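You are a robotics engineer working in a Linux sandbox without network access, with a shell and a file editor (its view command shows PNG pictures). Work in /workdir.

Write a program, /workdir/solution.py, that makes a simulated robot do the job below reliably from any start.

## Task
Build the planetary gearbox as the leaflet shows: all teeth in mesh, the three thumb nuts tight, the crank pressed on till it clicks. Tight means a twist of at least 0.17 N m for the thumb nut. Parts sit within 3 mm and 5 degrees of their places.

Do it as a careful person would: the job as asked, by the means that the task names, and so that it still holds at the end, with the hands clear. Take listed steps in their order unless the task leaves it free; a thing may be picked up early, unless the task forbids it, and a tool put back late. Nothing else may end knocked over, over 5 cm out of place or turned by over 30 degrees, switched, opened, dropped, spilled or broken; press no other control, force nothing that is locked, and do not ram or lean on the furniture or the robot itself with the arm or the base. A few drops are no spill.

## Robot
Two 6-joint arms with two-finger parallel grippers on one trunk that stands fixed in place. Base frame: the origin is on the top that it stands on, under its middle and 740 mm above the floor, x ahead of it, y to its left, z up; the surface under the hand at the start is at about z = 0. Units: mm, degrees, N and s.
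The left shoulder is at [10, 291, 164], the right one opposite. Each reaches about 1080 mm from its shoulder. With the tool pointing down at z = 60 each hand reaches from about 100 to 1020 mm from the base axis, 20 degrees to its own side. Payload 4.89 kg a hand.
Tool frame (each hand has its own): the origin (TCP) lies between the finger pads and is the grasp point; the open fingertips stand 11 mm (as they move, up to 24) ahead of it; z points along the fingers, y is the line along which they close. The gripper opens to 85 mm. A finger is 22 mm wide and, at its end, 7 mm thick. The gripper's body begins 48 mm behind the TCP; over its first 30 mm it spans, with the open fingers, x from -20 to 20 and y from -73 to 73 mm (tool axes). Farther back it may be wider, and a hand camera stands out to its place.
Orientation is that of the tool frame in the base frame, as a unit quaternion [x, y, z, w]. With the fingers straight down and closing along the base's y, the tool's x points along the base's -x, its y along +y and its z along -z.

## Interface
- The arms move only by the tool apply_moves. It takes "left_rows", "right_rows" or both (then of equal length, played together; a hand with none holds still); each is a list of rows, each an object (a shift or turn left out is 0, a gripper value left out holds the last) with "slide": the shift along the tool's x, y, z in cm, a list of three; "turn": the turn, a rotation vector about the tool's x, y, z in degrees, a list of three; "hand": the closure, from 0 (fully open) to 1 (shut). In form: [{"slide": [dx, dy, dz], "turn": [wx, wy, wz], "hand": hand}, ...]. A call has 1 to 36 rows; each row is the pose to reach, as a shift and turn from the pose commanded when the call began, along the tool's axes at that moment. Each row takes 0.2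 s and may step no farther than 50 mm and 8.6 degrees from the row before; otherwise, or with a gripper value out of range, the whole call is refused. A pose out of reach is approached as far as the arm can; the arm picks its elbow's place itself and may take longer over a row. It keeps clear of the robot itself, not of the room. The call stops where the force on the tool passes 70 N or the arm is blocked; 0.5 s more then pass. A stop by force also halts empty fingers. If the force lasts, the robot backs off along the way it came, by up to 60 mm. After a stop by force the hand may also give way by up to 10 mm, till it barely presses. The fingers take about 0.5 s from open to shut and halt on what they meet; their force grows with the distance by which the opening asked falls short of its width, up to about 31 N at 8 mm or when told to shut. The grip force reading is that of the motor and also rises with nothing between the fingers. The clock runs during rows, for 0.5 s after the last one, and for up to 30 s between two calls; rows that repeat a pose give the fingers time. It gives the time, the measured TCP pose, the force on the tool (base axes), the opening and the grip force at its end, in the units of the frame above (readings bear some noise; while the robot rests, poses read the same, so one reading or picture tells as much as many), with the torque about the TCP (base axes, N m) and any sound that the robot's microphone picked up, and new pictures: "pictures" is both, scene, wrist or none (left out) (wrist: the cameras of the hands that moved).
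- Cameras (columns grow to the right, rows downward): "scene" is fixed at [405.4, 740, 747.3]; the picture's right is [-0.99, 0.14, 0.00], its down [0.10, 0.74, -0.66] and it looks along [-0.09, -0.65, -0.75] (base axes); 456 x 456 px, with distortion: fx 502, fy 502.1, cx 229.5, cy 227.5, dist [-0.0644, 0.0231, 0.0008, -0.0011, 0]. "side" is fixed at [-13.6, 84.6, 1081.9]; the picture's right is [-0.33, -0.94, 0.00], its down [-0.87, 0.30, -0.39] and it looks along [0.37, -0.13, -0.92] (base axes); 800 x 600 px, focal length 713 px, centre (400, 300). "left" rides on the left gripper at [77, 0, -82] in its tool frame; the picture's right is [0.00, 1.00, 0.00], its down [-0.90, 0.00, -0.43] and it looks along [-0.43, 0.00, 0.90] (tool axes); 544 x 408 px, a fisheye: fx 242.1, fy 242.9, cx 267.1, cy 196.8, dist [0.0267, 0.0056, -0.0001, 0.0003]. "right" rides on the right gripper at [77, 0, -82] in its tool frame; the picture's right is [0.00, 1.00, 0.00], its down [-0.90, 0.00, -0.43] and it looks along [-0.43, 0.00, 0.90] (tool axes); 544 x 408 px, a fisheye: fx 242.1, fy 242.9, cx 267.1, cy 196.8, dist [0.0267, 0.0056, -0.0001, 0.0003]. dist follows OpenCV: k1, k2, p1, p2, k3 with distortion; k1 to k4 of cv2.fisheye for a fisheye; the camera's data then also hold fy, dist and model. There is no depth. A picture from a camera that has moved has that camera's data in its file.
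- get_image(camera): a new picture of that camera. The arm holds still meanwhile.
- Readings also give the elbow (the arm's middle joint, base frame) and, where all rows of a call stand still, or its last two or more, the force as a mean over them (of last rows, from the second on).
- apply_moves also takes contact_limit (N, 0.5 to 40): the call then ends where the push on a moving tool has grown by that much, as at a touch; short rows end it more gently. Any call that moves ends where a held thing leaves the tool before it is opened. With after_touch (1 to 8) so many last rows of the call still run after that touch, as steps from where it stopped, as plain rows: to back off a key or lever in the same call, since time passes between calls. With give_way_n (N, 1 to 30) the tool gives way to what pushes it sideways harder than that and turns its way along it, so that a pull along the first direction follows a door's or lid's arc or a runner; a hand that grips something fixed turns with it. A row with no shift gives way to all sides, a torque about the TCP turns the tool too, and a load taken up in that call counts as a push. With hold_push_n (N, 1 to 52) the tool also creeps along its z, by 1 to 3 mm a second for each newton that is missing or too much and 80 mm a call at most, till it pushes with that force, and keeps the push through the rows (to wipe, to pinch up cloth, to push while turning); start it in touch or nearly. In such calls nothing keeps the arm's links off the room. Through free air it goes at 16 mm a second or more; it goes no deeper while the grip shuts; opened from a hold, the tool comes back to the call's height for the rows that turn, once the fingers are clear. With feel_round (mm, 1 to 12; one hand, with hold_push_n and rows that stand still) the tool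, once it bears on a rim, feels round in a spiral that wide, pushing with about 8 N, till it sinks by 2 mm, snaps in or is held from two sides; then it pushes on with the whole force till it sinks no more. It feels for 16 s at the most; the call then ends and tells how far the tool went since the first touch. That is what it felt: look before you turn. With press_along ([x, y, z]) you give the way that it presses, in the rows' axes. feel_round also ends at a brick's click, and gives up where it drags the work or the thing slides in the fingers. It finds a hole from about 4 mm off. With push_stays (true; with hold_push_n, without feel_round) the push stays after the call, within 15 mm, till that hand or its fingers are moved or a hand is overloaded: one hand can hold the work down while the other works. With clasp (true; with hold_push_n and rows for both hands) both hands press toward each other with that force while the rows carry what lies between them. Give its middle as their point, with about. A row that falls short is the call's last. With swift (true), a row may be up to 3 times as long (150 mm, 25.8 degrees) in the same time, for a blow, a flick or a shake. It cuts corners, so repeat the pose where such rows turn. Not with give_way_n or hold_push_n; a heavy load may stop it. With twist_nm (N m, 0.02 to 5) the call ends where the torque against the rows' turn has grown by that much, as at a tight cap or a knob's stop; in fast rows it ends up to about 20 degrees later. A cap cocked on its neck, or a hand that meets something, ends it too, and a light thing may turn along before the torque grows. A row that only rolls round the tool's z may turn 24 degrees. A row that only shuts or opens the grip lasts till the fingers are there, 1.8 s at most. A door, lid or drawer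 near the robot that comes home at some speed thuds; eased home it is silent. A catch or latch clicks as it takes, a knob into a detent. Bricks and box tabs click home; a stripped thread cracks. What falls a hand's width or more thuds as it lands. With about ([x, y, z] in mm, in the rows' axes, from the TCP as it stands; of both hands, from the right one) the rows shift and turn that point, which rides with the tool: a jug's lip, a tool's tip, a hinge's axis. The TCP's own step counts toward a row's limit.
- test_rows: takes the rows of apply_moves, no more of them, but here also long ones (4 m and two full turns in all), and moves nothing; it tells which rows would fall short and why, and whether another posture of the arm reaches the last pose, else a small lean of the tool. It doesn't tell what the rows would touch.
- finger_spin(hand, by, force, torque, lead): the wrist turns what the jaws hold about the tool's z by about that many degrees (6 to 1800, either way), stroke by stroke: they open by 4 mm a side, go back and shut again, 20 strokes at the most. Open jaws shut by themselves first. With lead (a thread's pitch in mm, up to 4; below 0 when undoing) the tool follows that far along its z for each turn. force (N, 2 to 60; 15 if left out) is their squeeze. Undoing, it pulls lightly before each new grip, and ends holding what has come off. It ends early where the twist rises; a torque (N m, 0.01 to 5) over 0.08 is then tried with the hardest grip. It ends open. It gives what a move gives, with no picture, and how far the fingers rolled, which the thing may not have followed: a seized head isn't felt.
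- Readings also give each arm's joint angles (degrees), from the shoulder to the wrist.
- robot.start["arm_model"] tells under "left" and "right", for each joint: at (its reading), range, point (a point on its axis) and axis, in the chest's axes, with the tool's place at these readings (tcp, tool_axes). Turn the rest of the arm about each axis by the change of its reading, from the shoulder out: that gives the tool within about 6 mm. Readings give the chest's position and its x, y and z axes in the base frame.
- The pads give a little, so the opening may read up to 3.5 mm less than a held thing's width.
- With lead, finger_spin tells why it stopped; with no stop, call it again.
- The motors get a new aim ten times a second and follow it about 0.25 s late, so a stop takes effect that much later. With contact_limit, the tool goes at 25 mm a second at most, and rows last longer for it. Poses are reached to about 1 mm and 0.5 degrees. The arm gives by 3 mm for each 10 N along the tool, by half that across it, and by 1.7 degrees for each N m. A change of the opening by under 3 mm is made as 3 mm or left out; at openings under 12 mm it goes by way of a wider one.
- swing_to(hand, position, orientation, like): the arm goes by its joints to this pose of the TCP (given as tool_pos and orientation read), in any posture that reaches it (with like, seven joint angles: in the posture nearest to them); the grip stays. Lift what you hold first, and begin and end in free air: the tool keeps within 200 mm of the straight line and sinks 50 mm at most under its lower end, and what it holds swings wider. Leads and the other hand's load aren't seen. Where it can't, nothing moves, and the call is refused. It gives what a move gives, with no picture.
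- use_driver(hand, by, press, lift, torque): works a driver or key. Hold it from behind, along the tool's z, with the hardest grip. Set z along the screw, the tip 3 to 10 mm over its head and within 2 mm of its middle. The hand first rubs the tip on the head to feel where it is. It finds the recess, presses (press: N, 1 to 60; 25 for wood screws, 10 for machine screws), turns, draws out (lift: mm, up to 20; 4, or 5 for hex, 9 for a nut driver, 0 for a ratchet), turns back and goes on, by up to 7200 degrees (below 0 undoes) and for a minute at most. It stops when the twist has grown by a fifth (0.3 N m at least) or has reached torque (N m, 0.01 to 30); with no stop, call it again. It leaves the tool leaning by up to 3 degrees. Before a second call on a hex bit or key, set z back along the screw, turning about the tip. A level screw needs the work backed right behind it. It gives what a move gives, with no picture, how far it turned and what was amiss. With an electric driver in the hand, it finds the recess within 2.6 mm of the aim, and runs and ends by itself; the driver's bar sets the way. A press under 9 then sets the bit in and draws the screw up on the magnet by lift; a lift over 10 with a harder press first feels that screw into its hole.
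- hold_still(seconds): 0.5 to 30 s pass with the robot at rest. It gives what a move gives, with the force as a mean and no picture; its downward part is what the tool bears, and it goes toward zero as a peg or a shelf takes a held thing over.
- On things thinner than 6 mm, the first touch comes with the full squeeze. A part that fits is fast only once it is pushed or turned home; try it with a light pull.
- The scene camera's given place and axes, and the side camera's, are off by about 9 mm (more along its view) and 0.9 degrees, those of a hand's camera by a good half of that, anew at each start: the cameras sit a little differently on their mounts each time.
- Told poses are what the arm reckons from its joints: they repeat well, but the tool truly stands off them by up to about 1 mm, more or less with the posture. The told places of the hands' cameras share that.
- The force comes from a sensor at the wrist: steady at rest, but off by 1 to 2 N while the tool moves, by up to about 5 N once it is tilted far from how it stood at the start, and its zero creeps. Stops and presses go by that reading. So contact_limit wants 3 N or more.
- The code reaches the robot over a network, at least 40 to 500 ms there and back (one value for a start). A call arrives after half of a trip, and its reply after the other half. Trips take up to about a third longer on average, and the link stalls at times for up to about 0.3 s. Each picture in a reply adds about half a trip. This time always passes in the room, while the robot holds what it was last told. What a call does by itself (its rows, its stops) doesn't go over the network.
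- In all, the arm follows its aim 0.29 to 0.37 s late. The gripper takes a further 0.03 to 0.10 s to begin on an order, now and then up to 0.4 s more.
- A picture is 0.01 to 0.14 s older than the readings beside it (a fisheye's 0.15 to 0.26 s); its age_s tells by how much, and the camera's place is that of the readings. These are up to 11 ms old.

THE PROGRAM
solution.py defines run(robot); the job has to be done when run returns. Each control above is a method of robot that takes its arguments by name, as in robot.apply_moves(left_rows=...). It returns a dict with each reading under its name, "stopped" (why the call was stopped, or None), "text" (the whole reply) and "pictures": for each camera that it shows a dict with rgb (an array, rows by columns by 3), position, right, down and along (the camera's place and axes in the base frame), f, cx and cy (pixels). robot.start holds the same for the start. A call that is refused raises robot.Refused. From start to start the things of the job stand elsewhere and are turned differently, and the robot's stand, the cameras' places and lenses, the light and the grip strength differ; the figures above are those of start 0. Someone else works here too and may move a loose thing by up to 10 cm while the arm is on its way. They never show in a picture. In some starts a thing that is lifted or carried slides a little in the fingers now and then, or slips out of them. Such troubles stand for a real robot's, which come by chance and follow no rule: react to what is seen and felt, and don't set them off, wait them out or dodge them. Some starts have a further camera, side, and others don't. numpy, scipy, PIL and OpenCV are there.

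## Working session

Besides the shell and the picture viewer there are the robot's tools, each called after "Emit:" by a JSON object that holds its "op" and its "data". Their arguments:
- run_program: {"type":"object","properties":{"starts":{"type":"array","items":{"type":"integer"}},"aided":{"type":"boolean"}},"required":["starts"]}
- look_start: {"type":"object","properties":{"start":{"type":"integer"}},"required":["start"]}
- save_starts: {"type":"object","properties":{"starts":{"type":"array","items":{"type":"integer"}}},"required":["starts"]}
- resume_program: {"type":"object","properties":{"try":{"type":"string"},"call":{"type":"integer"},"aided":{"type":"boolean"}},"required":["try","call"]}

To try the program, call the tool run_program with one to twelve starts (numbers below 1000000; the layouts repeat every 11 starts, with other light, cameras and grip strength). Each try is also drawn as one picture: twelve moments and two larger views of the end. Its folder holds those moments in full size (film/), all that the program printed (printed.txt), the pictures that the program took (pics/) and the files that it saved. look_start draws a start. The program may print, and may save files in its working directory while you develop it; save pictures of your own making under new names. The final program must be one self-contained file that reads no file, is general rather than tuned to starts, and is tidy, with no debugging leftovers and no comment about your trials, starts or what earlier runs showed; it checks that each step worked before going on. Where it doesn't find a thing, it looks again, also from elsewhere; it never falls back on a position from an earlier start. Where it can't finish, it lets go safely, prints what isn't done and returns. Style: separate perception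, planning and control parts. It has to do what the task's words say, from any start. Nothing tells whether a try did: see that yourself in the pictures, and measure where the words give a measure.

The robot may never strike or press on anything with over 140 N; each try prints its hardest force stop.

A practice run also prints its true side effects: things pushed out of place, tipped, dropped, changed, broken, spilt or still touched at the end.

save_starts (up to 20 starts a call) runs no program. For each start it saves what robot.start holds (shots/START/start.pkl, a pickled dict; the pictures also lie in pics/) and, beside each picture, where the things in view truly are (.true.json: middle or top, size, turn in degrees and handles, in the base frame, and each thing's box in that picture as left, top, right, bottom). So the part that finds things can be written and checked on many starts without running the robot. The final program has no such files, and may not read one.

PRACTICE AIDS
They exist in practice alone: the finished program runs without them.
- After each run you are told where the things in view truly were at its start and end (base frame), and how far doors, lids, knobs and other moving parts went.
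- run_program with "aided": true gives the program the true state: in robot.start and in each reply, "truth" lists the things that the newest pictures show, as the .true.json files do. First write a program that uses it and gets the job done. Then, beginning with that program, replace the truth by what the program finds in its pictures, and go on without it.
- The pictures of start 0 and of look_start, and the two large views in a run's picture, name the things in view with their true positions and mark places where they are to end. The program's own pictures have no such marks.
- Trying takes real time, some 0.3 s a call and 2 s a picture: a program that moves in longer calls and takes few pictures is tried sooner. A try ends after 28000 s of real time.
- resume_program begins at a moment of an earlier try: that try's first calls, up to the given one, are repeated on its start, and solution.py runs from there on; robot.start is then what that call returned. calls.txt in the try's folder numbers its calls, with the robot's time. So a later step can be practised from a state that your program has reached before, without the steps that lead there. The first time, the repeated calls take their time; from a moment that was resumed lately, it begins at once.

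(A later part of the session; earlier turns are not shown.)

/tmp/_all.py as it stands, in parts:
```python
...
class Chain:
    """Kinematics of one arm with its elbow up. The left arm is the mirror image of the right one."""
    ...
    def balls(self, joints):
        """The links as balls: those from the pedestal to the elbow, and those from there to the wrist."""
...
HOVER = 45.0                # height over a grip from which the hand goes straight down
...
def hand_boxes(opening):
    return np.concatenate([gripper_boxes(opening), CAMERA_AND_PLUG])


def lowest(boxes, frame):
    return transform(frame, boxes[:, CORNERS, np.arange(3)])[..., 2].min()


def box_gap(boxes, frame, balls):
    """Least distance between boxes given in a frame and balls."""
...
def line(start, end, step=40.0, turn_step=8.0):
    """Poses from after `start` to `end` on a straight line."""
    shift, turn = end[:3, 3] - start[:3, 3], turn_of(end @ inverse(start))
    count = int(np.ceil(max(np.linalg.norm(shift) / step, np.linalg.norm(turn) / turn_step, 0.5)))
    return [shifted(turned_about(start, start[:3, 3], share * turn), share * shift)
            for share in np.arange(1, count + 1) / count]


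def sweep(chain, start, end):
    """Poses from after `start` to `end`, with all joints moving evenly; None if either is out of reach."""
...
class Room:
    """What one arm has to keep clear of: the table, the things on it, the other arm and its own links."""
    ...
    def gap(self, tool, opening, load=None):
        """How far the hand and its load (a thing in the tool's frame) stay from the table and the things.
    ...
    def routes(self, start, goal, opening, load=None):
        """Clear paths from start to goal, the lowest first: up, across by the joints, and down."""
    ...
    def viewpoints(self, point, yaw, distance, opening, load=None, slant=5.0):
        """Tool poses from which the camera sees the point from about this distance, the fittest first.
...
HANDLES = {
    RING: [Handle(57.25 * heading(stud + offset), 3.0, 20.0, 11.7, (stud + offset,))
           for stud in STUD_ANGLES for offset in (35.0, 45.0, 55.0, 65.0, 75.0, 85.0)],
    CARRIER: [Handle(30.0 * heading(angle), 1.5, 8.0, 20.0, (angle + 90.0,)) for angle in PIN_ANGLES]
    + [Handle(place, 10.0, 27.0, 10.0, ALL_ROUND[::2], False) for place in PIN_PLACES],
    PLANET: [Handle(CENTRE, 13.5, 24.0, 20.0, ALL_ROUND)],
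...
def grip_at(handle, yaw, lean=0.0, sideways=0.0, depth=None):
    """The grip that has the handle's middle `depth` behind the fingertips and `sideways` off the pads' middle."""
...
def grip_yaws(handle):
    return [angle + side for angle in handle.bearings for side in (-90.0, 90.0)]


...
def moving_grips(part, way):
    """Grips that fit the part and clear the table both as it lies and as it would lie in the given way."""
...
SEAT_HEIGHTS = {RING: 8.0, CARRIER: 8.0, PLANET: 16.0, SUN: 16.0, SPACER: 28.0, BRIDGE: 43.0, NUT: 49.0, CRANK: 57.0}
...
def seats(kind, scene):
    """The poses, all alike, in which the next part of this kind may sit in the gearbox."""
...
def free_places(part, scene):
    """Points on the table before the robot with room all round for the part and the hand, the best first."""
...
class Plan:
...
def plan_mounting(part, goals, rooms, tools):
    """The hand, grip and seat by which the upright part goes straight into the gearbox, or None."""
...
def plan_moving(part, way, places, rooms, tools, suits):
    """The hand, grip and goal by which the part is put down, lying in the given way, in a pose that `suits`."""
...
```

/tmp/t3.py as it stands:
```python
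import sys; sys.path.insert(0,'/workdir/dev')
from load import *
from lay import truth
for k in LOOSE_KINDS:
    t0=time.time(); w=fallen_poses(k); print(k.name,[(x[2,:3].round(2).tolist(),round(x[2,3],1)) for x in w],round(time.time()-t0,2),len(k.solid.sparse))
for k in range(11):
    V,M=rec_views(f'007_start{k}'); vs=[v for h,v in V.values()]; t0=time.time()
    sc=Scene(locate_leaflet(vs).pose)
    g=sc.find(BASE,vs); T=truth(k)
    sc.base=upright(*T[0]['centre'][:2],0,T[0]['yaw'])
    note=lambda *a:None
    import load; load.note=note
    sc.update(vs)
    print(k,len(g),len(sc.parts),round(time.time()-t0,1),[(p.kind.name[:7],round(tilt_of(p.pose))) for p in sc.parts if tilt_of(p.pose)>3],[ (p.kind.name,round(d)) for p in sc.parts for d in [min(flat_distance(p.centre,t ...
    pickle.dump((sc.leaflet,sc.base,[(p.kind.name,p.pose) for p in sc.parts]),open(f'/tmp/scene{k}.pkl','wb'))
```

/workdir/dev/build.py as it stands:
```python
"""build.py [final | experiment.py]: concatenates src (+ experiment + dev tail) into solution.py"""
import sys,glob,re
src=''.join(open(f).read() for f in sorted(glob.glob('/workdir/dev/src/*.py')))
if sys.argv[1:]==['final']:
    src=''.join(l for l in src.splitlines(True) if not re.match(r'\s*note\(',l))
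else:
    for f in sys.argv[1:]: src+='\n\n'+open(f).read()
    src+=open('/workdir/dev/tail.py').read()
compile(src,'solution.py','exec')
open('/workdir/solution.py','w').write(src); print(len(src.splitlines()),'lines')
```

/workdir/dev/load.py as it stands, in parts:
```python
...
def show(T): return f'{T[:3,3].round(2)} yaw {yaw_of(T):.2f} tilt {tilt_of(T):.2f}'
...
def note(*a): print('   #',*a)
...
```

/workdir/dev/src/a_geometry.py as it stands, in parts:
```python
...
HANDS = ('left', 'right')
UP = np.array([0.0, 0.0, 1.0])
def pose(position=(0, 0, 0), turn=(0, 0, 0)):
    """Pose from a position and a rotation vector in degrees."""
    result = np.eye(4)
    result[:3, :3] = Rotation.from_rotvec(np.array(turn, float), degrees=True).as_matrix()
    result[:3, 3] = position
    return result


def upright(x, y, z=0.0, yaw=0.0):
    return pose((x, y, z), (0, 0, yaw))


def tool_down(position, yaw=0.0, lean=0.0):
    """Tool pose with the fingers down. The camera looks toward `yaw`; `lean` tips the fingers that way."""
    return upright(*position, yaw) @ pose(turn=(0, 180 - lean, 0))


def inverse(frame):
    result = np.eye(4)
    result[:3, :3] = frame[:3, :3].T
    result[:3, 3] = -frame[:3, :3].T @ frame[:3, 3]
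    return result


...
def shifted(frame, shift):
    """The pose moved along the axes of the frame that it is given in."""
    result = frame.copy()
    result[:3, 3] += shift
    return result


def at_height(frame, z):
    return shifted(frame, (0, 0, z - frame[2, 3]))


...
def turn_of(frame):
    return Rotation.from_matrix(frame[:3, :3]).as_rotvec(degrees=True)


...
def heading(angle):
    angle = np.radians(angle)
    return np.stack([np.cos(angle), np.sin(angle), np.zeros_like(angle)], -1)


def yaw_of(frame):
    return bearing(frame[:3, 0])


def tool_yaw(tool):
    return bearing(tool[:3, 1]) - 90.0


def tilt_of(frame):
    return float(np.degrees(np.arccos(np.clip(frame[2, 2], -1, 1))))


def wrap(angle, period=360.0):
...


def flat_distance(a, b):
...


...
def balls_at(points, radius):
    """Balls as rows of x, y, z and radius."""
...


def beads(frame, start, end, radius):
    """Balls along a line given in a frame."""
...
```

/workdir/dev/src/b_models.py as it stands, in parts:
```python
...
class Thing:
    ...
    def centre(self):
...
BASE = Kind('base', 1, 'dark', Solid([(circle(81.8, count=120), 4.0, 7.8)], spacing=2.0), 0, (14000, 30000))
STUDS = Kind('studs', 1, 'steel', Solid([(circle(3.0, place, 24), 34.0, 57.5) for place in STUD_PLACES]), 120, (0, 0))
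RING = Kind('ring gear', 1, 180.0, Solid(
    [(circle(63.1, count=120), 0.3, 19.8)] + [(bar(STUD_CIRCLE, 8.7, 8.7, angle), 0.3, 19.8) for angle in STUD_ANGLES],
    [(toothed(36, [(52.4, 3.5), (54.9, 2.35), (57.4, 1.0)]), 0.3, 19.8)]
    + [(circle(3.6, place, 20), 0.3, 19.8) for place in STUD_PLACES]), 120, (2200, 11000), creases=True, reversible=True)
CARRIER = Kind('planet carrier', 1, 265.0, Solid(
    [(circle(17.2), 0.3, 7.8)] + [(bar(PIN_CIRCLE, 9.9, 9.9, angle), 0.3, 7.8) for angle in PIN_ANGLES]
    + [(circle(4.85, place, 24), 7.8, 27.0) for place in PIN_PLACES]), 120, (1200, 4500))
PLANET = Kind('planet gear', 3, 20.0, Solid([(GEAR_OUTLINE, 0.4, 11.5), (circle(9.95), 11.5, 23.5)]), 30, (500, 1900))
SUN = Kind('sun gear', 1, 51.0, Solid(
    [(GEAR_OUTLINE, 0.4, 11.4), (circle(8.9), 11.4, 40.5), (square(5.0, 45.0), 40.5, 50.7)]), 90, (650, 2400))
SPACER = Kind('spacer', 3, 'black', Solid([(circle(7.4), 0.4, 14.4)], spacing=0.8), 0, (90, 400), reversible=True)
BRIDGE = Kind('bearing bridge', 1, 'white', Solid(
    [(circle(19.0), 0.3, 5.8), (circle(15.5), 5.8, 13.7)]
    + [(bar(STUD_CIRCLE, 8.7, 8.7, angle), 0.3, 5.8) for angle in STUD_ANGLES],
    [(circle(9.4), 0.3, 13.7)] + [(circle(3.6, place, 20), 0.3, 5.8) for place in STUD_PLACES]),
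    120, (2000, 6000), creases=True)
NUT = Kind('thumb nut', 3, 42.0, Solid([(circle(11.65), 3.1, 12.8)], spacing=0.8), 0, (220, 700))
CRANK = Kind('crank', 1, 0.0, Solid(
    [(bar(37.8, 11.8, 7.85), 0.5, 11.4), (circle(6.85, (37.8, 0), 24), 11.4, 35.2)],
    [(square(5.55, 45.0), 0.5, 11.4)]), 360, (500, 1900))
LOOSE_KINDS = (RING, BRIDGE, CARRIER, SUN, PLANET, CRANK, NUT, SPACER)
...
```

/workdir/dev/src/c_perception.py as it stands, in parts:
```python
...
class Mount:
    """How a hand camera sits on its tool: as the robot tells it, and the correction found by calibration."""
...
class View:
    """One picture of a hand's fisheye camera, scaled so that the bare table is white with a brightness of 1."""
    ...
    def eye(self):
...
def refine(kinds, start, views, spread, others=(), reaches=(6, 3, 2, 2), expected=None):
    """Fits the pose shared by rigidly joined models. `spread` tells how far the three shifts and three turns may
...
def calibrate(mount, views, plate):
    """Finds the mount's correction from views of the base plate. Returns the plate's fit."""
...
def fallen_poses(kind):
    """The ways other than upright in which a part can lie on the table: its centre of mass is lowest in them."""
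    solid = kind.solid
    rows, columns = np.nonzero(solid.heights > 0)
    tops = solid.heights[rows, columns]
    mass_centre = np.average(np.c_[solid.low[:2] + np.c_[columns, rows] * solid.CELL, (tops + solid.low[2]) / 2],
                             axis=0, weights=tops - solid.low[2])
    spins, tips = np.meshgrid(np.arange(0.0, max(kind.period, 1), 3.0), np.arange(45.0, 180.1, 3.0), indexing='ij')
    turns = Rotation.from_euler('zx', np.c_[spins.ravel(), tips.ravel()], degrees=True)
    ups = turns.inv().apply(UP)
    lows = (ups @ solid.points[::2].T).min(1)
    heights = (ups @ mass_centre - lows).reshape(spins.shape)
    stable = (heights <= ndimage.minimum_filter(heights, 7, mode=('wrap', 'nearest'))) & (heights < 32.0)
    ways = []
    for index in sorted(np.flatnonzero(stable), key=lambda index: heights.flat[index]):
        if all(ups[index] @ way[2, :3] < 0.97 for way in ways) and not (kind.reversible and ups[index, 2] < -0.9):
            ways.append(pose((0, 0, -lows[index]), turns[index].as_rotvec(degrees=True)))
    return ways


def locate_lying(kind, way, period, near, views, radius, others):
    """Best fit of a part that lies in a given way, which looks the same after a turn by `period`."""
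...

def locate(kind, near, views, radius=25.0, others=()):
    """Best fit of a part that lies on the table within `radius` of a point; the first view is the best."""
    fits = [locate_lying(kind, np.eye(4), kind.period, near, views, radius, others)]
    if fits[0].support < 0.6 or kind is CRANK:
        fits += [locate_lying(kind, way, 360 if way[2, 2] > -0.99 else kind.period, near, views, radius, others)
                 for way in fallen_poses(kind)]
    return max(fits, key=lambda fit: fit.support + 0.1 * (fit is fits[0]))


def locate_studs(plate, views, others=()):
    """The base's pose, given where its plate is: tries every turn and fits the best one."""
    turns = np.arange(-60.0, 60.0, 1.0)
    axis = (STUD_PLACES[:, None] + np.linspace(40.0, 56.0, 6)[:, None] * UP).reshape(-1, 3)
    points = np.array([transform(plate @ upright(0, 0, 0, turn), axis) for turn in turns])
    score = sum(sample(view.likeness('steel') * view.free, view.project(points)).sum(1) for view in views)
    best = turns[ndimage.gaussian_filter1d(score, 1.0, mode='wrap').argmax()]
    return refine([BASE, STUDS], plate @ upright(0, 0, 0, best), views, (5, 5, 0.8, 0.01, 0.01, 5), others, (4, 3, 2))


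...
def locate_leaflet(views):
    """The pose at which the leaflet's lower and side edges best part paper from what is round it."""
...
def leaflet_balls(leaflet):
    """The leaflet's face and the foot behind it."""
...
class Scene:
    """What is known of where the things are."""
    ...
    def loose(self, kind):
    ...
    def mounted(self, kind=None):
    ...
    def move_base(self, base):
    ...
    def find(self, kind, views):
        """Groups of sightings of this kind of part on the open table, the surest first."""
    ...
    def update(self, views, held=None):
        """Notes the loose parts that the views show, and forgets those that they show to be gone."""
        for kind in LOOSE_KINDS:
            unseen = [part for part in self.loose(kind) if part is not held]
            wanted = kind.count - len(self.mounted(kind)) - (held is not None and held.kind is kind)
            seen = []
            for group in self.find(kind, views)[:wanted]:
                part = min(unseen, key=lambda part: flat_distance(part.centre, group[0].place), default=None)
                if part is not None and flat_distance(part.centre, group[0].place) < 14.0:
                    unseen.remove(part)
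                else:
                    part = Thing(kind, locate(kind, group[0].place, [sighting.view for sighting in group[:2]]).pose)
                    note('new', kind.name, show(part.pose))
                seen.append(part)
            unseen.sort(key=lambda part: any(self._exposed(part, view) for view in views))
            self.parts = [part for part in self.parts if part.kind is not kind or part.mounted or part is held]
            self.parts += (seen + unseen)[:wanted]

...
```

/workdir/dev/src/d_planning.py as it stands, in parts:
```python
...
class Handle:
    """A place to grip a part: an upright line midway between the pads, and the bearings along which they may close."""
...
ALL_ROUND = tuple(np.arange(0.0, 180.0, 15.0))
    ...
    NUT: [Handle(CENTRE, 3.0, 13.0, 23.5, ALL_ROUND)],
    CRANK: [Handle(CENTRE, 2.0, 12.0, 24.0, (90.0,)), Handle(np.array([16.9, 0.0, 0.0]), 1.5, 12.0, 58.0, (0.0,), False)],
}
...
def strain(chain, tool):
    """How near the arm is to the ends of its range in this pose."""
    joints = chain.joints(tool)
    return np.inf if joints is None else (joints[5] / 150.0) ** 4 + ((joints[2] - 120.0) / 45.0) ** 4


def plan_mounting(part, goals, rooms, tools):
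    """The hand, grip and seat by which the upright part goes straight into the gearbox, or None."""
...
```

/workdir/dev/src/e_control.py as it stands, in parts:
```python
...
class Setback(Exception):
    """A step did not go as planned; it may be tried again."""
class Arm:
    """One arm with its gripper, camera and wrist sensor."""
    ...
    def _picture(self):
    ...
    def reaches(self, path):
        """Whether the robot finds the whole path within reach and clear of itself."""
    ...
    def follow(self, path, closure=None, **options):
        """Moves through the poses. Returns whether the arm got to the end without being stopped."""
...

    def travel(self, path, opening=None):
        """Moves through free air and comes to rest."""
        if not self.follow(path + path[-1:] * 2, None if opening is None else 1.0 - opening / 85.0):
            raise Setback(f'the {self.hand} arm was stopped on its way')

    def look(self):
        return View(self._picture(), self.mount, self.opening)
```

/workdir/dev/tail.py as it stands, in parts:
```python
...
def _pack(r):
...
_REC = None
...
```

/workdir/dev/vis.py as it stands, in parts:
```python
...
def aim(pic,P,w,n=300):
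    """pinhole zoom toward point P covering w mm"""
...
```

```bash
cd /workdir; python - <<'E'
p='dev/src/c_perception.py'; s=open(p).read()
s=s.replace("& (heights < 32.0)","& (heights < 32.0) & (tips > 45.0)")
a=s.index('def locate(kind'); b=s.index('def locate_studs')
s=s[:a]+'''def locate(kind, near, views, ways, radius=25.0, others=()):
    """Best fit of a part that lies in one of these ways within `radius` of a point; the first view is the best."""
    return max((locate_lying(kind, way, kind.period if abs(way[2, 2]) > 0.99 else 360, near, views, radius, others)
                for way in ways), key=lambda fit: fit.support)


def usual_poses(kind):
    return [np.eye(4)] + (fallen_poses(kind)[:2] if kind is CRANK else [])


'''+s[b:]
s=s.replace("part = Thing(kind, locate(kind, group[0].place, [sighting.view for sighting in group[:2]]).pose)",
"part = Thing(kind, locate(kind, group[0].place, [group[0].view], usual_poses(kind)).pose)")
open(p,'w').write(s)

p='dev/src/e_control.py'; s=open(p).read()
a=s.index('    def travel(')
s=s[:a]+'''    def travel(self, path, opening=None):
        """Moves through free air and comes to rest."""
        if not self.follow(path + path[-1:] * 2, None if opening is None else 1.0 - opening / 85.0):
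            raise Setback(f'the {self.hand} arm was stopped on its way')
        if np.linalg.norm((self.tool - self.aim)[:3, 3]) > 1.2:
            self.aim = shifted(self.aim, (self.tool - self.aim)[:3, 3])

    def rise(self, height, step=12.0):
        self.travel(line(self.aim, shifted(self.aim, height * UP), step))

    def feel(self, goal, limit, step):
        """Moves straight toward the goal till the push grows by `limit`. Returns whether it got there."""
        return self.follow(line(self.aim, goal, step), contact_limit=limit)

    def set_opening(self, opening):
        self.follow([self.aim], 1.0 - opening / 85.0)

    def shut(self):
        self.follow([self.aim], 1.0)

    def look(self, screens):
        view = View(self._picture(), self.mount, self.opening, screens)
        self.tool = view.tool
        return view
'''
open(p,'w').write(s)
E
cat > dev/src/f_job.py <<'E'


# ======================================================================================================
# The job
# ======================================================================================================

STEPS = (RING, CARRIER, PLANET, PLANET, PLANET, SUN, SPACER, SPACER, SPACER, BRIDGE, NUT, NUT, NUT, CRANK)
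SURVEY_HEIGHT = 330.0       # with the fingertips over the leaflet's top
SURVEY_STOPS = ((520, 330), (540, 90), (280, 90), (300, 330), (360, 540))
ENTRY_HEIGHTS = {RING: 58.0, CARRIER: 40.0, PLANET: 36.0, SUN: 40.0, SPACER: 58.0, BRIDGE: 58.0, NUT: 58.0, CRANK: 68.0}


class Job:
    def __init__(self, robot):
        self.arms = {hand: Arm(robot, hand) for hand in HANDS}
        self.scene = None
        self.held = None        # the part in a hand
        self.load = None        # the same part in that tool's frame

    # ---- Moving and looking --------------------------------------------------------------------------

    def other(self, arm):
        return next(other for other in self.arms.values() if other is not arm)

    @staticmethod
    def parking(arm):
        return tool_down((480.0, 520.0 * arm.chain.side, SURVEY_HEIGHT))

    @staticmethod
    def links(arm, tool):
        joints = arm.chain.joints(tool)
        return np.vstack([*arm.chain.balls(arm.joints if joints is None else joints), beads(tool, (0, 0, -30), (0, 0, -90), 85)])

    def room(self, arm, without=None, other_parked=False):
        other = self.other(arm)
        things = [thing for thing in self.scene.things() if thing is not without and thing is not self.held]
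        return Room(arm.chain, things, self.scene.leaflet, self.links(other, self.parking(other) if other_parked else other.aim))

    def go(self, arm, goal, opening=None):
        """Takes the hand to the goal by a clear path."""
        widest = max(arm.opening, opening or 0.0)
        for path in itertools.islice(self.room(arm).routes(arm.aim, goal, widest, self.load), 8):
            if arm.reaches(path):
                return arm.travel(path, opening)
        raise Setback(f'the {arm.hand} arm has no clear path')

    def use(self, hand):
        """Parks the other arm and returns this one."""
        arm = self.arms[hand]
        other = self.other(arm)
        if flat_distance(other.aim[:3, 3], self.parking(other)[:3, 3]) > 20.0:
            self.go(other, self.parking(other))
        return arm

    def look(self, arm):
        return arm.look(np.vstack([arm.chain.balls(arm.joints)[0], self.links(self.other(arm), self.other(arm).aim)]))

    def look_at(self, arm, point, yaw, distance, slant=5.0):
        for tool in itertools.islice(self.room(arm).viewpoints(point, yaw, distance, arm.opening, self.load, slant), 6):
            try:
                self.go(arm, tool)
                return self.look(arm)
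            except Setback:
                continue
        raise Setback(f'the {arm.hand} camera has no view of the place')

    # ---- Taking stock --------------------------------------------------------------------------------

    def survey(self):
        """Pictures of the whole table, taken from above everything."""
        views = []
        for arm in self.arms.values():
            arm.travel(line(arm.aim, at_height(arm.aim, SURVEY_HEIGHT)))
        for arm in self.arms.values():
            arm.travel(sweep(arm.chain, arm.aim, self.parking(arm)), 85.0)
        for arm in self.arms.values():
            for x, y in SURVEY_STOPS:
                arm.travel(sweep(arm.chain, arm.aim, tool_down((x, y * arm.chain.side, SURVEY_HEIGHT))))
                views.append(self.look(arm))
            arm.travel(sweep(arm.chain, arm.aim, self.parking(arm)))
        return views

    def take_stock(self):
        """Finds the leaflet, the base and the parts, and calibrates both cameras on the base."""
        views = self.survey()
        self.scene = Scene(locate_leaflet(views).pose)
        self.scene.base = upright(*self.scene.find(BASE, views)[0][0].place[:2])
        for hand in HANDS:
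            arm, close = self.use(hand), []
            for yaw, aside, distance, slant in ((0, 0, 260, 0), (60, 35, 200, 10), (120, -35, 200, 0),
                                                (0, 0, 180, 15), (-60, -35, 200, 10), (-120, 35, 200, 0)):
                close.append(self.look_at(arm, self.scene.base[:3, 3] + aside * heading(yaw + 90.0), yaw, distance, slant))
            plate = calibrate(arm.mount, close, self.scene.base)
            studs = locate_studs(plate.pose, close)
            self.scene.base = studs.pose
            note('calib', hand, plate.support, arm.mount.correction[:3, 3], turn_of(arm.mount.correction), show(studs.pose), studs.support)
        self.scene.leaflet = leaflet_balls(locate_leaflet(views).pose)
        self.scene.update(views)

    # ---- Picking -------------------------------------------------------------------------------------

    def plan(self, part):
        """How to mount the part, or else how to put it where it can be taken for mounting."""
        rooms = {hand: self.room(arm, part, True) for hand, arm in self.arms.items()}
        tools = {hand: arm.aim for hand, arm in self.arms.items()}
        goals = seats(part.kind, self.scene)
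        plan = plan_mounting(part, goals, rooms, tools) if tilt_of(part.pose) < 10.0 else None
        plan = plan or plan_moving(part, np.eye(4), free_places(part, self.scene), rooms, tools,
                                   lambda goal: plan_mounting(Thing(part.kind, goal), goals, rooms, tools))
        if plan is None:
            raise Setback(f'there is no way to grip the {part.kind.name}')
        note('plan', part.kind.name, plan.hand, plan.mounts, 'part', show(part.pose), 'pick yaw', round(tool_yaw(part.pose @ plan.grip.tool)), 'tilt', round(180 - tilt_of(part.pose @ plan.grip.tool)), 'goal', show(plan.goal), 'tilt', round(180 - tilt_of(plan.goal @ plan.grip.tool)))
        return plan

    def inspect(self, part):
        """Looks at the part from above, turned as the hand will take it. Returns the plan and the view."""
        plan = self.plan(part)
        for _ in range(3):
            arm, yaw = self.use(plan.hand), tool_yaw(part.pose @ plan.grip.tool)
            view = self.look_at(arm, part.centre, yaw, 190.0 if part.kind in (RING, BRIDGE) else 165.0)
            fit = locate(part.kind, part.centre, [view], usual_poses(part.kind), 15.0)
            note('top fit', show(fit.pose), round(fit.support, 2), fit.count)
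            if fit.support < 0.5:
                raise Setback(f'the {part.kind.name} is not where it was')
            part.pose = fit.pose
            plan = self.plan(part)
            if plan.hand == arm.hand and abs(wrap(tool_yaw(part.pose @ plan.grip.tool) - yaw)) < 35.0:
                break
        return plan, view

    def pick(self, part):
        plan, view = self.inspect(part)
        arm, grip = self.use(plan.hand), plan.grip
        self.go(arm, shifted(part.pose @ grip.tool, HOVER * UP), grip.opening)
        close = self.look(arm)
        fit = refine([part.kind], part.pose, [close], (3, 3, 0.01, 0.01, 0.01, 3))
        note('hover fit', show(fit.pose), round(fit.support, 2), fit.count)
        fit = refine([part.kind], part.pose, [view, close], (3, 3, 0.8, 0.01, 0.01, 3))
        note('both fit', show(fit.pose), round(fit.support, 2), fit.count)
        part.pose = at_height(fit.pose, 0.0) if tilt_of(fit.pose) < 10 else fit.pose
        if not arm.feel(part.pose @ grip.tool, 6.0, 4.0):
            arm.rise(HOVER)
            raise Setback(f'the fingers met something beside the {part.kind.name}')
        arm.shut()
        note('gripped', arm.opening, grip.width, 'tool off', (inverse(part.pose @ grip.tool) @ arm.tool)[:3, 3])
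        expected = inverse(arm.tool) @ part.pose
        arm.rise(HOVER)
        self.held, self.load = part, Thing(part.kind, expected)
        view = self.look(arm)
        for spread in ((2, 2, 0.3, 0.01, 0.01, 3), (2, 2, 2, 3, 3, 3)):
            fit = refine([part.kind], view.tool @ expected, [view], spread)
            note('in hand', (inverse(view.tool) @ fit.pose - expected)[:3, 3], turn_of(inverse(view.tool) @ fit.pose @ inverse(expected)), round(fit.support, 2), fit.count)
        return arm, plan

    def put_down(self, arm, plan):
        goal = plan.goal @ inverse(self.load.pose)
        self.go(arm, shifted(goal, HOVER * UP))
        arm.feel(shifted(goal, 4.0 * UP), 6.0, 4.0) and arm.feel(shifted(goal, -1.0 * UP), 3.0, 0.6)
        self.release(arm, plan.grip.opening, plan.goal)

    def release(self, arm, opening, place):
        arm.set_opening(opening)
        self.held.pose, self.held, self.load = place, None, None
        arm.rise(max(HOVER, 110.0 - arm.aim[2, 3]))

    # ---- Mounting ------------------------------------------------------------------------------------

    def measure_gearbox(self, views):
        scene = self.scene
        held = [Thing(self.load.kind, view.tool @ self.load.pose) for view in views if self.load]
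        fit = refine([BASE, STUDS], scene.base, views, (10, 10, 0.5, 0.01, 0.01, 3), scene.mounted() + held, (10, 5, 3, 2))
        note('base', show(fit.pose), round(fit.support, 2), fit.count, 'moved', (fit.pose - scene.base)[:3, 3])
        scene.move_base(at_height(fit.pose, 0.0))
        for part in scene.mounted():
            others = [other for other in scene.mounted() if other is not part] + held
            fit = refine([part.kind], part.pose, views, (1, 1, 0.5, 0.01, 0.01, 4), others, (4, 3, 2))
            note('   ', part.kind.name, 'in base', show(inverse(scene.base) @ fit.pose), round(fit.support, 2), fit.count)
            if fit.support > 0.5 and fit.count > 40 and part.kind in (CARRIER, SUN):
                part.pose = at_height(fit.pose, SEAT_HEIGHTS[part.kind])

    def insert(self, arm, plan):
        kind = self.load.kind
        sight = at_height(plan.goal, 20.0)[:3, 3]
        self.measure_gearbox([self.look_at(arm, sight, tool_yaw(plan.goal @ plan.grip.tool), 165.0)])
        seat = min(seats(kind, self.scene), key=lambda seat: abs(wrap(yaw_of(seat) - yaw_of(plan.goal))))
        tool = seat @ inverse(self.load.pose)
        self.go(arm, shifted(tool, (82.0 - seat[2, 3]) * UP))
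        arm.travel(line(arm.aim, shifted(tool, (ENTRY_HEIGHTS[kind] + 4.0 - seat[2, 3]) * UP), 10.0))
        view = self.look(arm)
        note('hover error', (view.tool - tool)[:3, 3], turn_of(view.tool @ inverse(tool)))
        self.measure_gearbox([view])
        arm.feel(shifted(tool, -3.0 * UP), 5.0, 1.0)
        short = arm.tool[2, 3] - tool[2, 3]
        note('short by', short, (arm.tool - tool)[:3, 3], arm.force)
        if short > 2.0:
            raise Setback('not seated')
        self.held.mounted = True
        self.release(arm, plan.grip.width + 7.0, seat)

    def mount(self, kind):
        for _ in range(3):
            part = min(self.scene.loose(kind), key=lambda part: flat_distance(part.centre, self.scene.base[:3, 3]))
            arm, plan = self.pick(part)
            if plan.mounts:
                return self.insert(arm, plan)
            self.put_down(arm, plan)

    def run(self):
        self.take_stock()
        for kind in STEPS:
            note('=====', kind.name, checkpoint(self))
            self.mount(kind)


def run(robot):
    Job(robot).run()
E
cat >> dev/tail.py <<'E'
def checkpoint(job):
    n = len(getattr(_REC, 'log', [])) + _OFFSET
    d = dict(leaflet=job.scene.leaflet, base=job.scene.base, parts=[(p.kind.name, p.pose, p.mounted) for p in job.scene.parts],
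             arms={h: {k: v for k, v in vars(a).items() if k not in ('robot', 'reply', 'chain', 'mount')} for h, a in job.arms.items()},
             mounts={h: (a.mount.told, a.mount.correction) for h, a in job.arms.items()}, n=n, start=_pack(_START or _REC.start))
    if hasattr(_REC, 'trace'): _pk.dump(d, open(f'ck{n}.pkl', 'wb'))
    return f'checkpoint {n}'
_OFFSET = 0; _START = None
def restore(robot, path):
    global _OFFSET, _START
    d = _pk.load(open(path, 'rb')); _OFFSET = d['n']; _START = {**d['start'], 'pictures': {}}
    job = Job.__new__(Job); job.arms = {}; job.held = job.load = None
    for h in HANDS:
        a = job.arms[h] = Arm.__new__(Arm); vars(a).update(d['arms'][h]); a.robot = robot; a.mount = Mount(*d['mounts'][h])
        a.chain = Chain(d['start']['arm_model'][h], np.array(d['start']['chest position']))
    job.scene = Scene(np.eye(4)); job.scene.leaflet = d['leaflet']; job.scene.base = d['base']
    job.scene.parts = [Thing(next(k for k in LOOSE_KINDS if k.name == n), p, m) for n, p, m in d['parts']]
    return job
E
cat > /tmp/t4.py <<'E'
import sys; sys.path.insert(0,'/workdir/dev')
from load import *
import load
from lay import truth
K={k.name:k for k in LOOSE_KINDS}
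load.note=lambda *a:None
for k in map(int,sys.argv[1:]):
    s=pickle.load(open(f'/workdir/shots/{k}/start.pkl','rb'))
    job=Job.__new__(Job); job.held=job.load=None; job.arms={}
    for h in HANDS:
        a=job.arms[h]=Arm.__new__(Arm); a.hand=h; a.chain=Chain(s['arm_model'][h],np.array(s['chest position'])); a.aim=job.parking(a); a.opening=85; a.joints=a.chain.joints(a.aim)
    lf,base,parts=pickle.load(open(f'/tmp/scene{k}.pkl','rb'))
    sc=job.scene=Scene(np.eye(4)); sc.leaflet=lf; sc.base=base; sc.parts=[Thing(K[n],at_height(p,0) if tilt_of(p)<10 else p if n=='crank' else upright(*p[:2,3])) for n,p in parts]
    out=[]
    for kind in STEPS:
        part=min(sc.loose(kind), key=lambda part: flat_distance(part.centre, sc.base[:3, 3]))
        for _ in range(3):
            t0=time.time()
            try: p=job.plan(part)
            except Setback as e: out.append(f'{kind.name} NOPLAN {part.centre.round()}'); p=Plan('left',None,seats(kind,sc)[0],True); part.pose=p.goal; part.mounted=True; break
            arm=job.arms[p.hand]; pick=part.pose@p.grip.tool; room=job.room(arm,None,True); dt=time.time()-t0
            vp=next(room.viewpoints(part.centre,tool_yaw(pick),165,p.grip.opening),None)
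            hov=shifted(pick,HOVER*UP); flags=''
            if vp is None: flags+=' NOVIEW'
            else:
                if next(room.routes(arm.aim,vp,85),None) is None: flags+=' NOROUTE1'
                if next(room.routes(vp,hov,p.grip.opening),None) is None: flags+=' NOROUTE2'
            L=Thing(kind,inverse(p.grip.tool)); room=job.room(arm,part,True)
            if next(room.routes(hov,shifted(p.goal@p.grip.tool,(82-p.goal[2,3] if p.mounts else 45)*UP),p.grip.width,L),None) is None: flags+=' NOROUTE3'
            out.append(f"{kind.name[:4]}:{p.hand[0]}"+('' if p.mounts else f"(move {180-tilt_of(pick):.0f}>{180-tilt_of(p.goal@p.grip.tool):.0f} {flat_distance(part.centre,p.goal[:3,3]):.0f}mm {dt:.1f}s)")+flags)
            part.pose=p.goal
            if p.mounts: part.mounted=True; break
    print(k,' '.join(out),flush=True)
E
python /tmp/t3.py >/dev/null; python /tmp/t4.py 0 1 2 3 4 5 6 7 8 9 10
```

```text
0 ring:l plan:r plan:l plan:r plan:l sun :l spac:r(move 10>10 120mm 4.0s) spac:r spac:r(move 5>5 67mm 2.8s) spac:r spac:r bear:r thum:l thum:r thum:r(move 15>15 46mm 1.0s) thum:l crank NOPLAN [ 199. -217.   10.]
1 ring:l plan:r plan:l plan:l plan:l sun :l spac:l spac:r spac:r(move 15>15 88mm 2.4s) spac:r bear:r thum:l thum:r thum:r crank NOPLAN [ 371. -396.   10.]
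2 ring:l plan:l plan:r plan:l plan:l(move 15>15 63mm 3.2s) plan:l sun :l spac:l spac:r spac:r(move 20>20 53mm 1.2s) spac:l bear:r thum:l thum:l thum:r(move 10>10 77mm 1.9s) thum:r crank NOPLAN [ 458. -333.   10.]
3 ring:l plan:l(move 10>10 147mm 3.4s) plan:l plan:l plan:l plan:l sun :l(move 10>10 36mm 1.5s) sun :r spac:r spac:r spac:r bear:r thum:r thum:r(move 10>10 34mm 3.0s) thum:r thum:r(move 10>10 107mm 2.8s) thum:r crank NOPLAN [ 246. -426.   10.]
4 ring:l plan:l(move 10>10 164mm 3.4s) plan:l plan:r plan:l plan:l sun :l(move 25>25 77mm 1.7s) sun :r spac:r spac:r spac:r bear:r thum:r thum:r(move 10>10 73mm 4.4s) thum:r thum:r(move 20>20 94mm 1.3s) thum:l NOROUTE1 crank NOPLAN [ 298. -240.   10.]
5 ring:l plan:l plan:l plan:l plan:l(move 20>20 45mm 3.1s) plan:r NOROUTE1 sun :l spac:r spac:r(move 15>15 108mm 4.7s) spac:r spac:l bear:r thum:r thum:r thum:l crank NOPLAN [ 140. -199.   10.]
6 ring:l plan:l plan:l plan:l plan:l sun :l spac:r spac:r spac:r bear:r thum:r thum:r thum:r crank NOPLAN [ 249. -295.   10.]
7 ring:l plan:l plan:r plan:l plan:l sun :l(move 5>5 19mm 1.7s) sun :l spac:r(move 15>15 112mm 3.7s) spac:r spac:r spac:r(move 20>20 108mm 1.8s) spac:r bear:r thum:r thum:r thum:l crank NOPLAN [ 171. -301.   10.]
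8 ring:l plan:l(move 10>10 273mm 3.8s) plan:l plan:l plan:l plan:l sun :l(move 5>5 17mm 1.2s) sun :r spac:r spac:l spac:r bear:r thum:r thum:l thum:r crank NOPLAN [349. -47.  10.]
9 ring:l plan:l NOROUTE1 plan:l plan:l(move 5>5 74mm 2.7s) plan:l plan:l sun :l(move 5>5 12mm 1.1s) sun :l spac:r spac:r spac:r(move 15>15 96mm 1.7s) spac:l NOROUTE1 bear:r thum:r thum:r thum:r(move 35>35 100mm 2.6s) thum:l NOROUTE1 crank NOPLAN [ 316. -297.   10.]
10 ring:l plan:l plan:r plan:l plan:l sun :l spac:l spac:r spac:r(move 25>25 120mm 1.4s) spac:l bear:r thum:r thum:r(move 10>10 37mm 0.9s) thum:l thum:r crank NOPLAN [ 106. -277.   10.]
```

```bash
cd /workdir; cat > /tmp/t5.py <<'E'
exec(open('/tmp/t4.py').read().split("    out=[]")[0].replace("sys.argv[1:]","[9]"))
part=sc.loose(CRANK)[0]; print(show(part.pose),part.pose[2])
gs=list(moving_grips(part,np.eye(4))); print(len(gs))
h=HANDLES[CRANK][1]
for yaw in grip_yaws(h):
  for lean in np.arange(-70,60,5.):
    turn=tool_down((0,0,0),yaw,lean); ups=[(f@turn)[2,:3] for f in (part.pose,np.eye(4))]
    if all(-0.8<u[0]<0.92 and u[2]<0 for u in ups):
        B=hand_boxes(60)
        print(yaw,lean,ups,[[round(lowest(B,f@grip_at(h,yaw,lean,sw,d).tool),1) for f in (part.pose,np.eye(4))] for sw,d in ((0,None),(-7,2.5),(7,2.5))], box_gap(B,grip_at(h,yaw,lean).tool,balls_at(CRANK.solid.sparse,0)).round(1))
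part=sc.loose(CARRIER)[0]; job.scene.parts[0].mounted=True
p=job.plan(part); arm=job.arms[p.hand]; room=job.room(arm,None,True); pick=part.pose@p.grip.tool
print(arm.chain.joints(pick))
for vp in itertools.islice(room.viewpoints(part.centre,tool_yaw(pick),165,p.grip.opening),3):
    print(show(vp),arm.chain.joints(vp),room.gap(vp,85),room.gap(vp,32),[round(room.gap(x,85)) if room.gap(x,85)>-1e9 else 'X' for x in sweep(arm.chain,arm.aim,vp)])
E
python /tmp/t5.py
```

```text
[ 316.07 -274.49   11.61] yaw -62.37 tilt 90.00 [-0.1   0.99  0.   11.61]
0
-90.0 25.0 [array([ 0.9 , -0.1 , -0.42]), array([-0.42,  0.  , -0.91])] [[np.float64(-6.0), np.float64(-2.2)], [np.float64(1.5), np.float64(-2.7)], [np.float64(-11.2), np.float64(3.2)]] 1.3
-90.0 30.0 [array([ 0.86, -0.1 , -0.5 ]), array([-0.5 ,  0.  , -0.87])] [[np.float64(-5.9), np.float64(-2.9)], [np.float64(1.5), np.float64(-4.0)], [np.float64(-10.6), np.float64(3.0)]] 1.3
-90.0 35.0 [array([ 0.81, -0.1 , -0.57]), array([-0.57,  0.  , -0.82])] [[np.float64(-5.8), np.float64(-3.5)], [np.float64(1.5), np.float64(-5.2)], [np.float64(-9.9), np.float64(2.8)]] 1.3
-90.0 40.0 [array([ 0.76, -0.1 , -0.64]), array([-0.64,  0.  , -0.77])] [[np.float64(-5.5), np.float64(-4.0)], [np.float64(1.6), np.float64(-6.4)], [np.float64(-9.1), np.float64(2.6)]] 1.3
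-90.0 45.0 [array([ 0.7, -0.1, -0.7]), array([-0.71,  0.  , -0.71])] [[np.float64(-5.2), np.float64(-4.4)], [np.float64(1.7), np.float64(-7.4)], [np.float64(-8.2), np.float64(2.5)]] 1.3
-90.0 50.0 [array([ 0.64, -0.1 , -0.76]), array([-0.77,  0.  , -0.64])] [[np.float64(-4.8), np.float64(-12.5)], [np.float64(1.8), np.float64(-16.1)], [np.float64(-7.1), np.float64(-5.3)]] 1.3
90.0 -65.0 [array([-0.42,  0.1 , -0.9 ]), array([ 0.91,  0.  , -0.42])] [[np.float64(-3.0), np.float64(-5.4)], [np.float64(-3.5), np.float64(2.1)], [np.float64(2.4), np.float64(-10.6)]] 1.3
90.0 -60.0 [array([-0.5 ,  0.1 , -0.86]), array([ 0.87,  0.  , -0.5 ])] [[np.float64(-3.7), np.float64(-5.2)], [np.float64(-4.8), np.float64(2.3)], [np.float64(2.2), np.float64(-9.9)]] 1.3
90.0 -55.0 [array([-0.57,  0.1 , -0.81]), array([ 0.82,  0.  , -0.57])] [[np.float64(-4.3), np.float64(-5.0)], [np.float64(-6.0), np.float64(2.3)], [np.float64(2.0), np.float64(-9.2)]] 1.3
90.0 -50.0 [array([-0.64,  0.1 , -0.76]), array([ 0.77,  0.  , -0.64])] [[np.float64(-4.8), np.float64(-4.8)], [np.float64(-7.1), np.float64(2.4)], [np.float64(1.8), np.float64(-8.4)]] 1.3
90.0 -45.0 [array([-0.7,  0.1, -0.7]), array([ 0.71,  0.  , -0.71])] [[np.float64(-5.2), np.float64(-4.4)], [np.float64(-8.2), np.float64(2.5)], [np.float64(1.7), np.float64(-7.4)]] 1.3
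90.0 -40.0 [array([-0.76,  0.1 , -0.64]), array([ 0.64,  0.  , -0.77])] [[np.float64(-11.0), np.float64(-4.0)], [np.float64(-14.6), np.float64(2.6)], [np.float64(-4.0), np.float64(-6.4)]] 1.3
[ 60.18  -3.24 148.15 144.91  90.    -1.77]
[108.75  62.96  89.15] yaw 118.05 tilt 180.00 [ 60.36  -8.79 138.99 130.2   90.    -1.59] -inf 42.41449267944554 [306, 294, 282, 269, 257, 245, 180, 175, 172, 171, 164, 153, 141, 130, 104, 82, 72, 78, 85, 69, 'X']
[132.44  85.09  89.15] yaw 148.05 tilt 180.00 [ 54.73 -11.89 141.3  129.42  90.    22.78] 58.5246373726433 41.7644743993034 [306, 293, 280, 267, 254, 241, 179, 177, 180, 170, 159, 150, 134, 123, 103, 80, 68, 72, 76, 59]
[92.83 92.85 82.57] yaw 118.05 tilt 180.00 [ 60.18 -13.53 143.69 130.16  90.    -1.77] -inf 33.63758651553191 [306, 293, 281, 268, 255, 243, 189, 185, 183, 173, 161, 151, 137, 126, 103, 88, 87, 85, 66, 56, 'X']
```

```bash
cd /workdir; python - <<'E'
p='dev/src/d_planning.py'; s=open(p).read()
s=s.replace("Handle(np.array([16.9, 0.0, 0.0]), 1.5, 12.0, 58.0, (0.0,), False)]","Handle(np.array([37.8, 0.0, 0.0]), 16.0, 36.0, 14.0, ALL_ROUND, False)]")
s=s.replace('''    joints = chain.joints(tool)
    return np.inf if joints is None else (joints[5] / 150.0) ** 4 + ((joints[2] - 120.0) / 45.0) ** 4
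''','''    joints = chain.joints(tool)
    if joints is None or tool[1, 3] * chain.side < -230.0:
        return np.inf
    return (joints[5] / 150.0) ** 4 + ((joints[2] - 120.0) / 45.0) ** 4
''').replace('"""How near the arm is to the ends of its range in this pose."""','"""How near the arm is to the ends of its range; it does not reach far over to the other arm\'s side."""')
open(p,'w').write(s)
E
sed -i 's/routes(arm.aim,vp,85)/routes(arm.aim,vp,p.grip.opening)/' /tmp/t4.py; python /tmp/t4.py 0 1 2 3 4 5 6 7 8 9 10 | sed 's/ [a-z]*:[lr] / /g;s/ [a-z]*:[lr] / /g'; python dev/build.py
```

```text
0 plan:l(move 10>10 36mm 3.8s) plan:l sun spac:r(move 10>10 120mm 3.9s) spac:r(move 5>5 67mm 1.9s) thum:l thum:r(move 15>15 104mm 1.8s) crank NOPLAN [ 199. -217.   10.]
1 plan:l(move 10>10 41mm 4.1s) plan:l sun spac:r(move 15>15 88mm 2.1s) thum:r cran:r(move 55>35 30mm 0.2s) cran:r
2 plan:l plan:l(move 15>15 63mm 3.2s) sun spac:r(move 20>20 94mm 2.0s) thum:l thum:r(move 10>10 77mm 2.2s) cran:r(move 40>50 12mm 0.2s) cran:r
3 plan:l(move 10>10 147mm 4.4s) plan:l sun :l(move 10>10 51mm 2.3s) sun spac:r thum:r(move 10>10 34mm 1.9s) thum:r(move 10>10 107mm 3.0s) cran:r(move 60>30 74mm 0.3s) cran:r
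4 plan:l(move 10>10 164mm 3.8s) plan:l sun :l(move 25>25 98mm 2.1s) sun spac:r thum:r(move 10>10 73mm 4.1s) thum:r(move 20>20 109mm 1.8s) crank NOPLAN [ 298. -240.   10.]
5 plan:l plan:l(move 20>20 121mm 3.1s) sun spac:r(move 15>15 108mm 4.5s) thum:r crank NOPLAN [ 140. -199.   10.]
6 plan:l sun spac:r thum:r crank NOPLAN [ 249. -295.   10.]
7 plan:l sun :l(move 5>5 19mm 1.1s) sun spac:r(move 15>15 112mm 2.2s) spac:r(move 20>20 108mm 1.5s) thum:r thum:r(move 10>10 27mm 0.9s) cran:r(move 60>30 115mm 1.1s) cran:r
8 plan:l(move 10>10 273mm 5.2s) plan:l sun :l(move 5>5 35mm 3.0s) sun spac:r thum:r(move 5>5 48mm 12.4s) cran:r(move 60>30 28mm 0.5s) cran:r
9 plan:l(move 5>5 74mm 3.7s) sun :l(move 5>5 12mm 1.7s) sun spac:r(move 15>15 122mm 1.4s) thum:r thum:r(move 35>35 143mm 2.4s) crank NOPLAN [ 316. -297.   10.]
10 plan:l sun spac:r(move 25>25 133mm 2.5s) thum:r(move 10>10 60mm 2.1s) crank NOPLAN [ 106. -277.   10.]
1511 lines
```

Emit:
{"op": "run_program", "data": {"starts": [6]}}

```text
start 6: the program ran to its end; ended at 229 s after 109 calls; force stops 0; side effects: gb carrier is still touched; picture: runs/008_start6/film.png
truly, at the start (base frame, mm): gearbox base middle [276.0, 0.0, 29.0], turned -79.0 degrees; ring gear middle [329.0, 190.0, 10.0], turned -91.0 degrees; planet carrier middle [543.0, 327.0, 14.0], turned -92.0 degrees; planet gear middle [447.0, 141.0, 12.0], turned 99.0 degrees; planet gear middle [490.0, 408.0, 12.0], turned 177.0 degrees; planet gear middle [206.0, 167.0, 12.0], turned 3.0 degrees; sun gear middle [139.0, 118.0, 26.0], turned 171.0 degrees; spacer middle [429.0, -234.0, 8.0], turned -4.0 degrees; spacer middle [244.0, -127.0, 8.0], turned 141.0 degrees; spacer middle [120.0, -139.0, 8.0], turned -7.0 degrees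; bearing bridge middle [381.0, -357.0, 7.0], turned -72.0 degrees; thumb nut middle [313.0, -169.0, 7.0], turned -113.0 degrees; thumb nut middle [449.0, -45.0, 7.0], turned -118.0 degrees; thumb nut middle [401.0, -140.0, 7.0], turned 125.0 degrees; crank middle [245.0, -285.0, 10.0], turned -121.0 degrees; gearbox leaflet middle [616.0, 10.0, 133.0], turned -83.0 degrees
truly, at the end (base frame, mm): gearbox base middle [276.0, 0.0, 29.0], turned -79.0 degrees; ring gear middle [368.0, 250.0, 10.0], turned -92.0 degrees; planet carrier middle [267.0, -3.0, 53.0], turned -78.0 degrees; planet gear middle [447.0, 141.0, 12.0], turned 99.0 degrees; planet gear middle [490.0, 408.0, 12.0], turned 177.0 degrees; planet gear middle [206.0, 167.0, 12.0], turned 3.0 degrees; sun gear middle [139.0, 118.0, 26.0], turned 171.0 degrees; spacer middle [429.0, -234.0, 8.0], turned -4.0 degrees; spacer middle [244.0, -127.0, 8.0], turned 141.0 degrees; spacer middle [120.0, -139.0, 8.0], turned -7.0 degrees; bearing bridge middle [381.0, -357.0, 7.0], turned -72.0 degrees; thumb nut middle [313.0, -169.0, 7.0], turned -113.0 degrees; thumb nut middle [449.0, -45.0, 7.0], turned -118.0 degrees; thumb nut middle [401.0, -140.0, 7.0], turned 125.0 degrees; crank middle [245.0, -285.0, 10.0], turned -121.0 degrees; gearbox leaflet middle [616.0, 10.0, 133.0], turned -83.0 degrees
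Traceback (most recent call last):
  File "solution.py", line 1488, in run
    _main(_REC)
    ~~~~~^^^^^^
  File "solution.py", line 1447, in run
    Job(robot).run()
    ~~~~~~~~~~~~~~^^
  File "solution.py", line 1443, in run
    self.mount(kind)
    ~~~~~~~~~~^^^^^^
  File "solution.py", line 1436, in mount
    return self.insert(arm, plan)
           ~~~~~~~~~~~^^^^^^^^^^^
  File "solution.py", line 1427, in insert
    raise Setback('not seated')
<run_path>.Setback: not seated

calls 109 real 121 cpu 31
```

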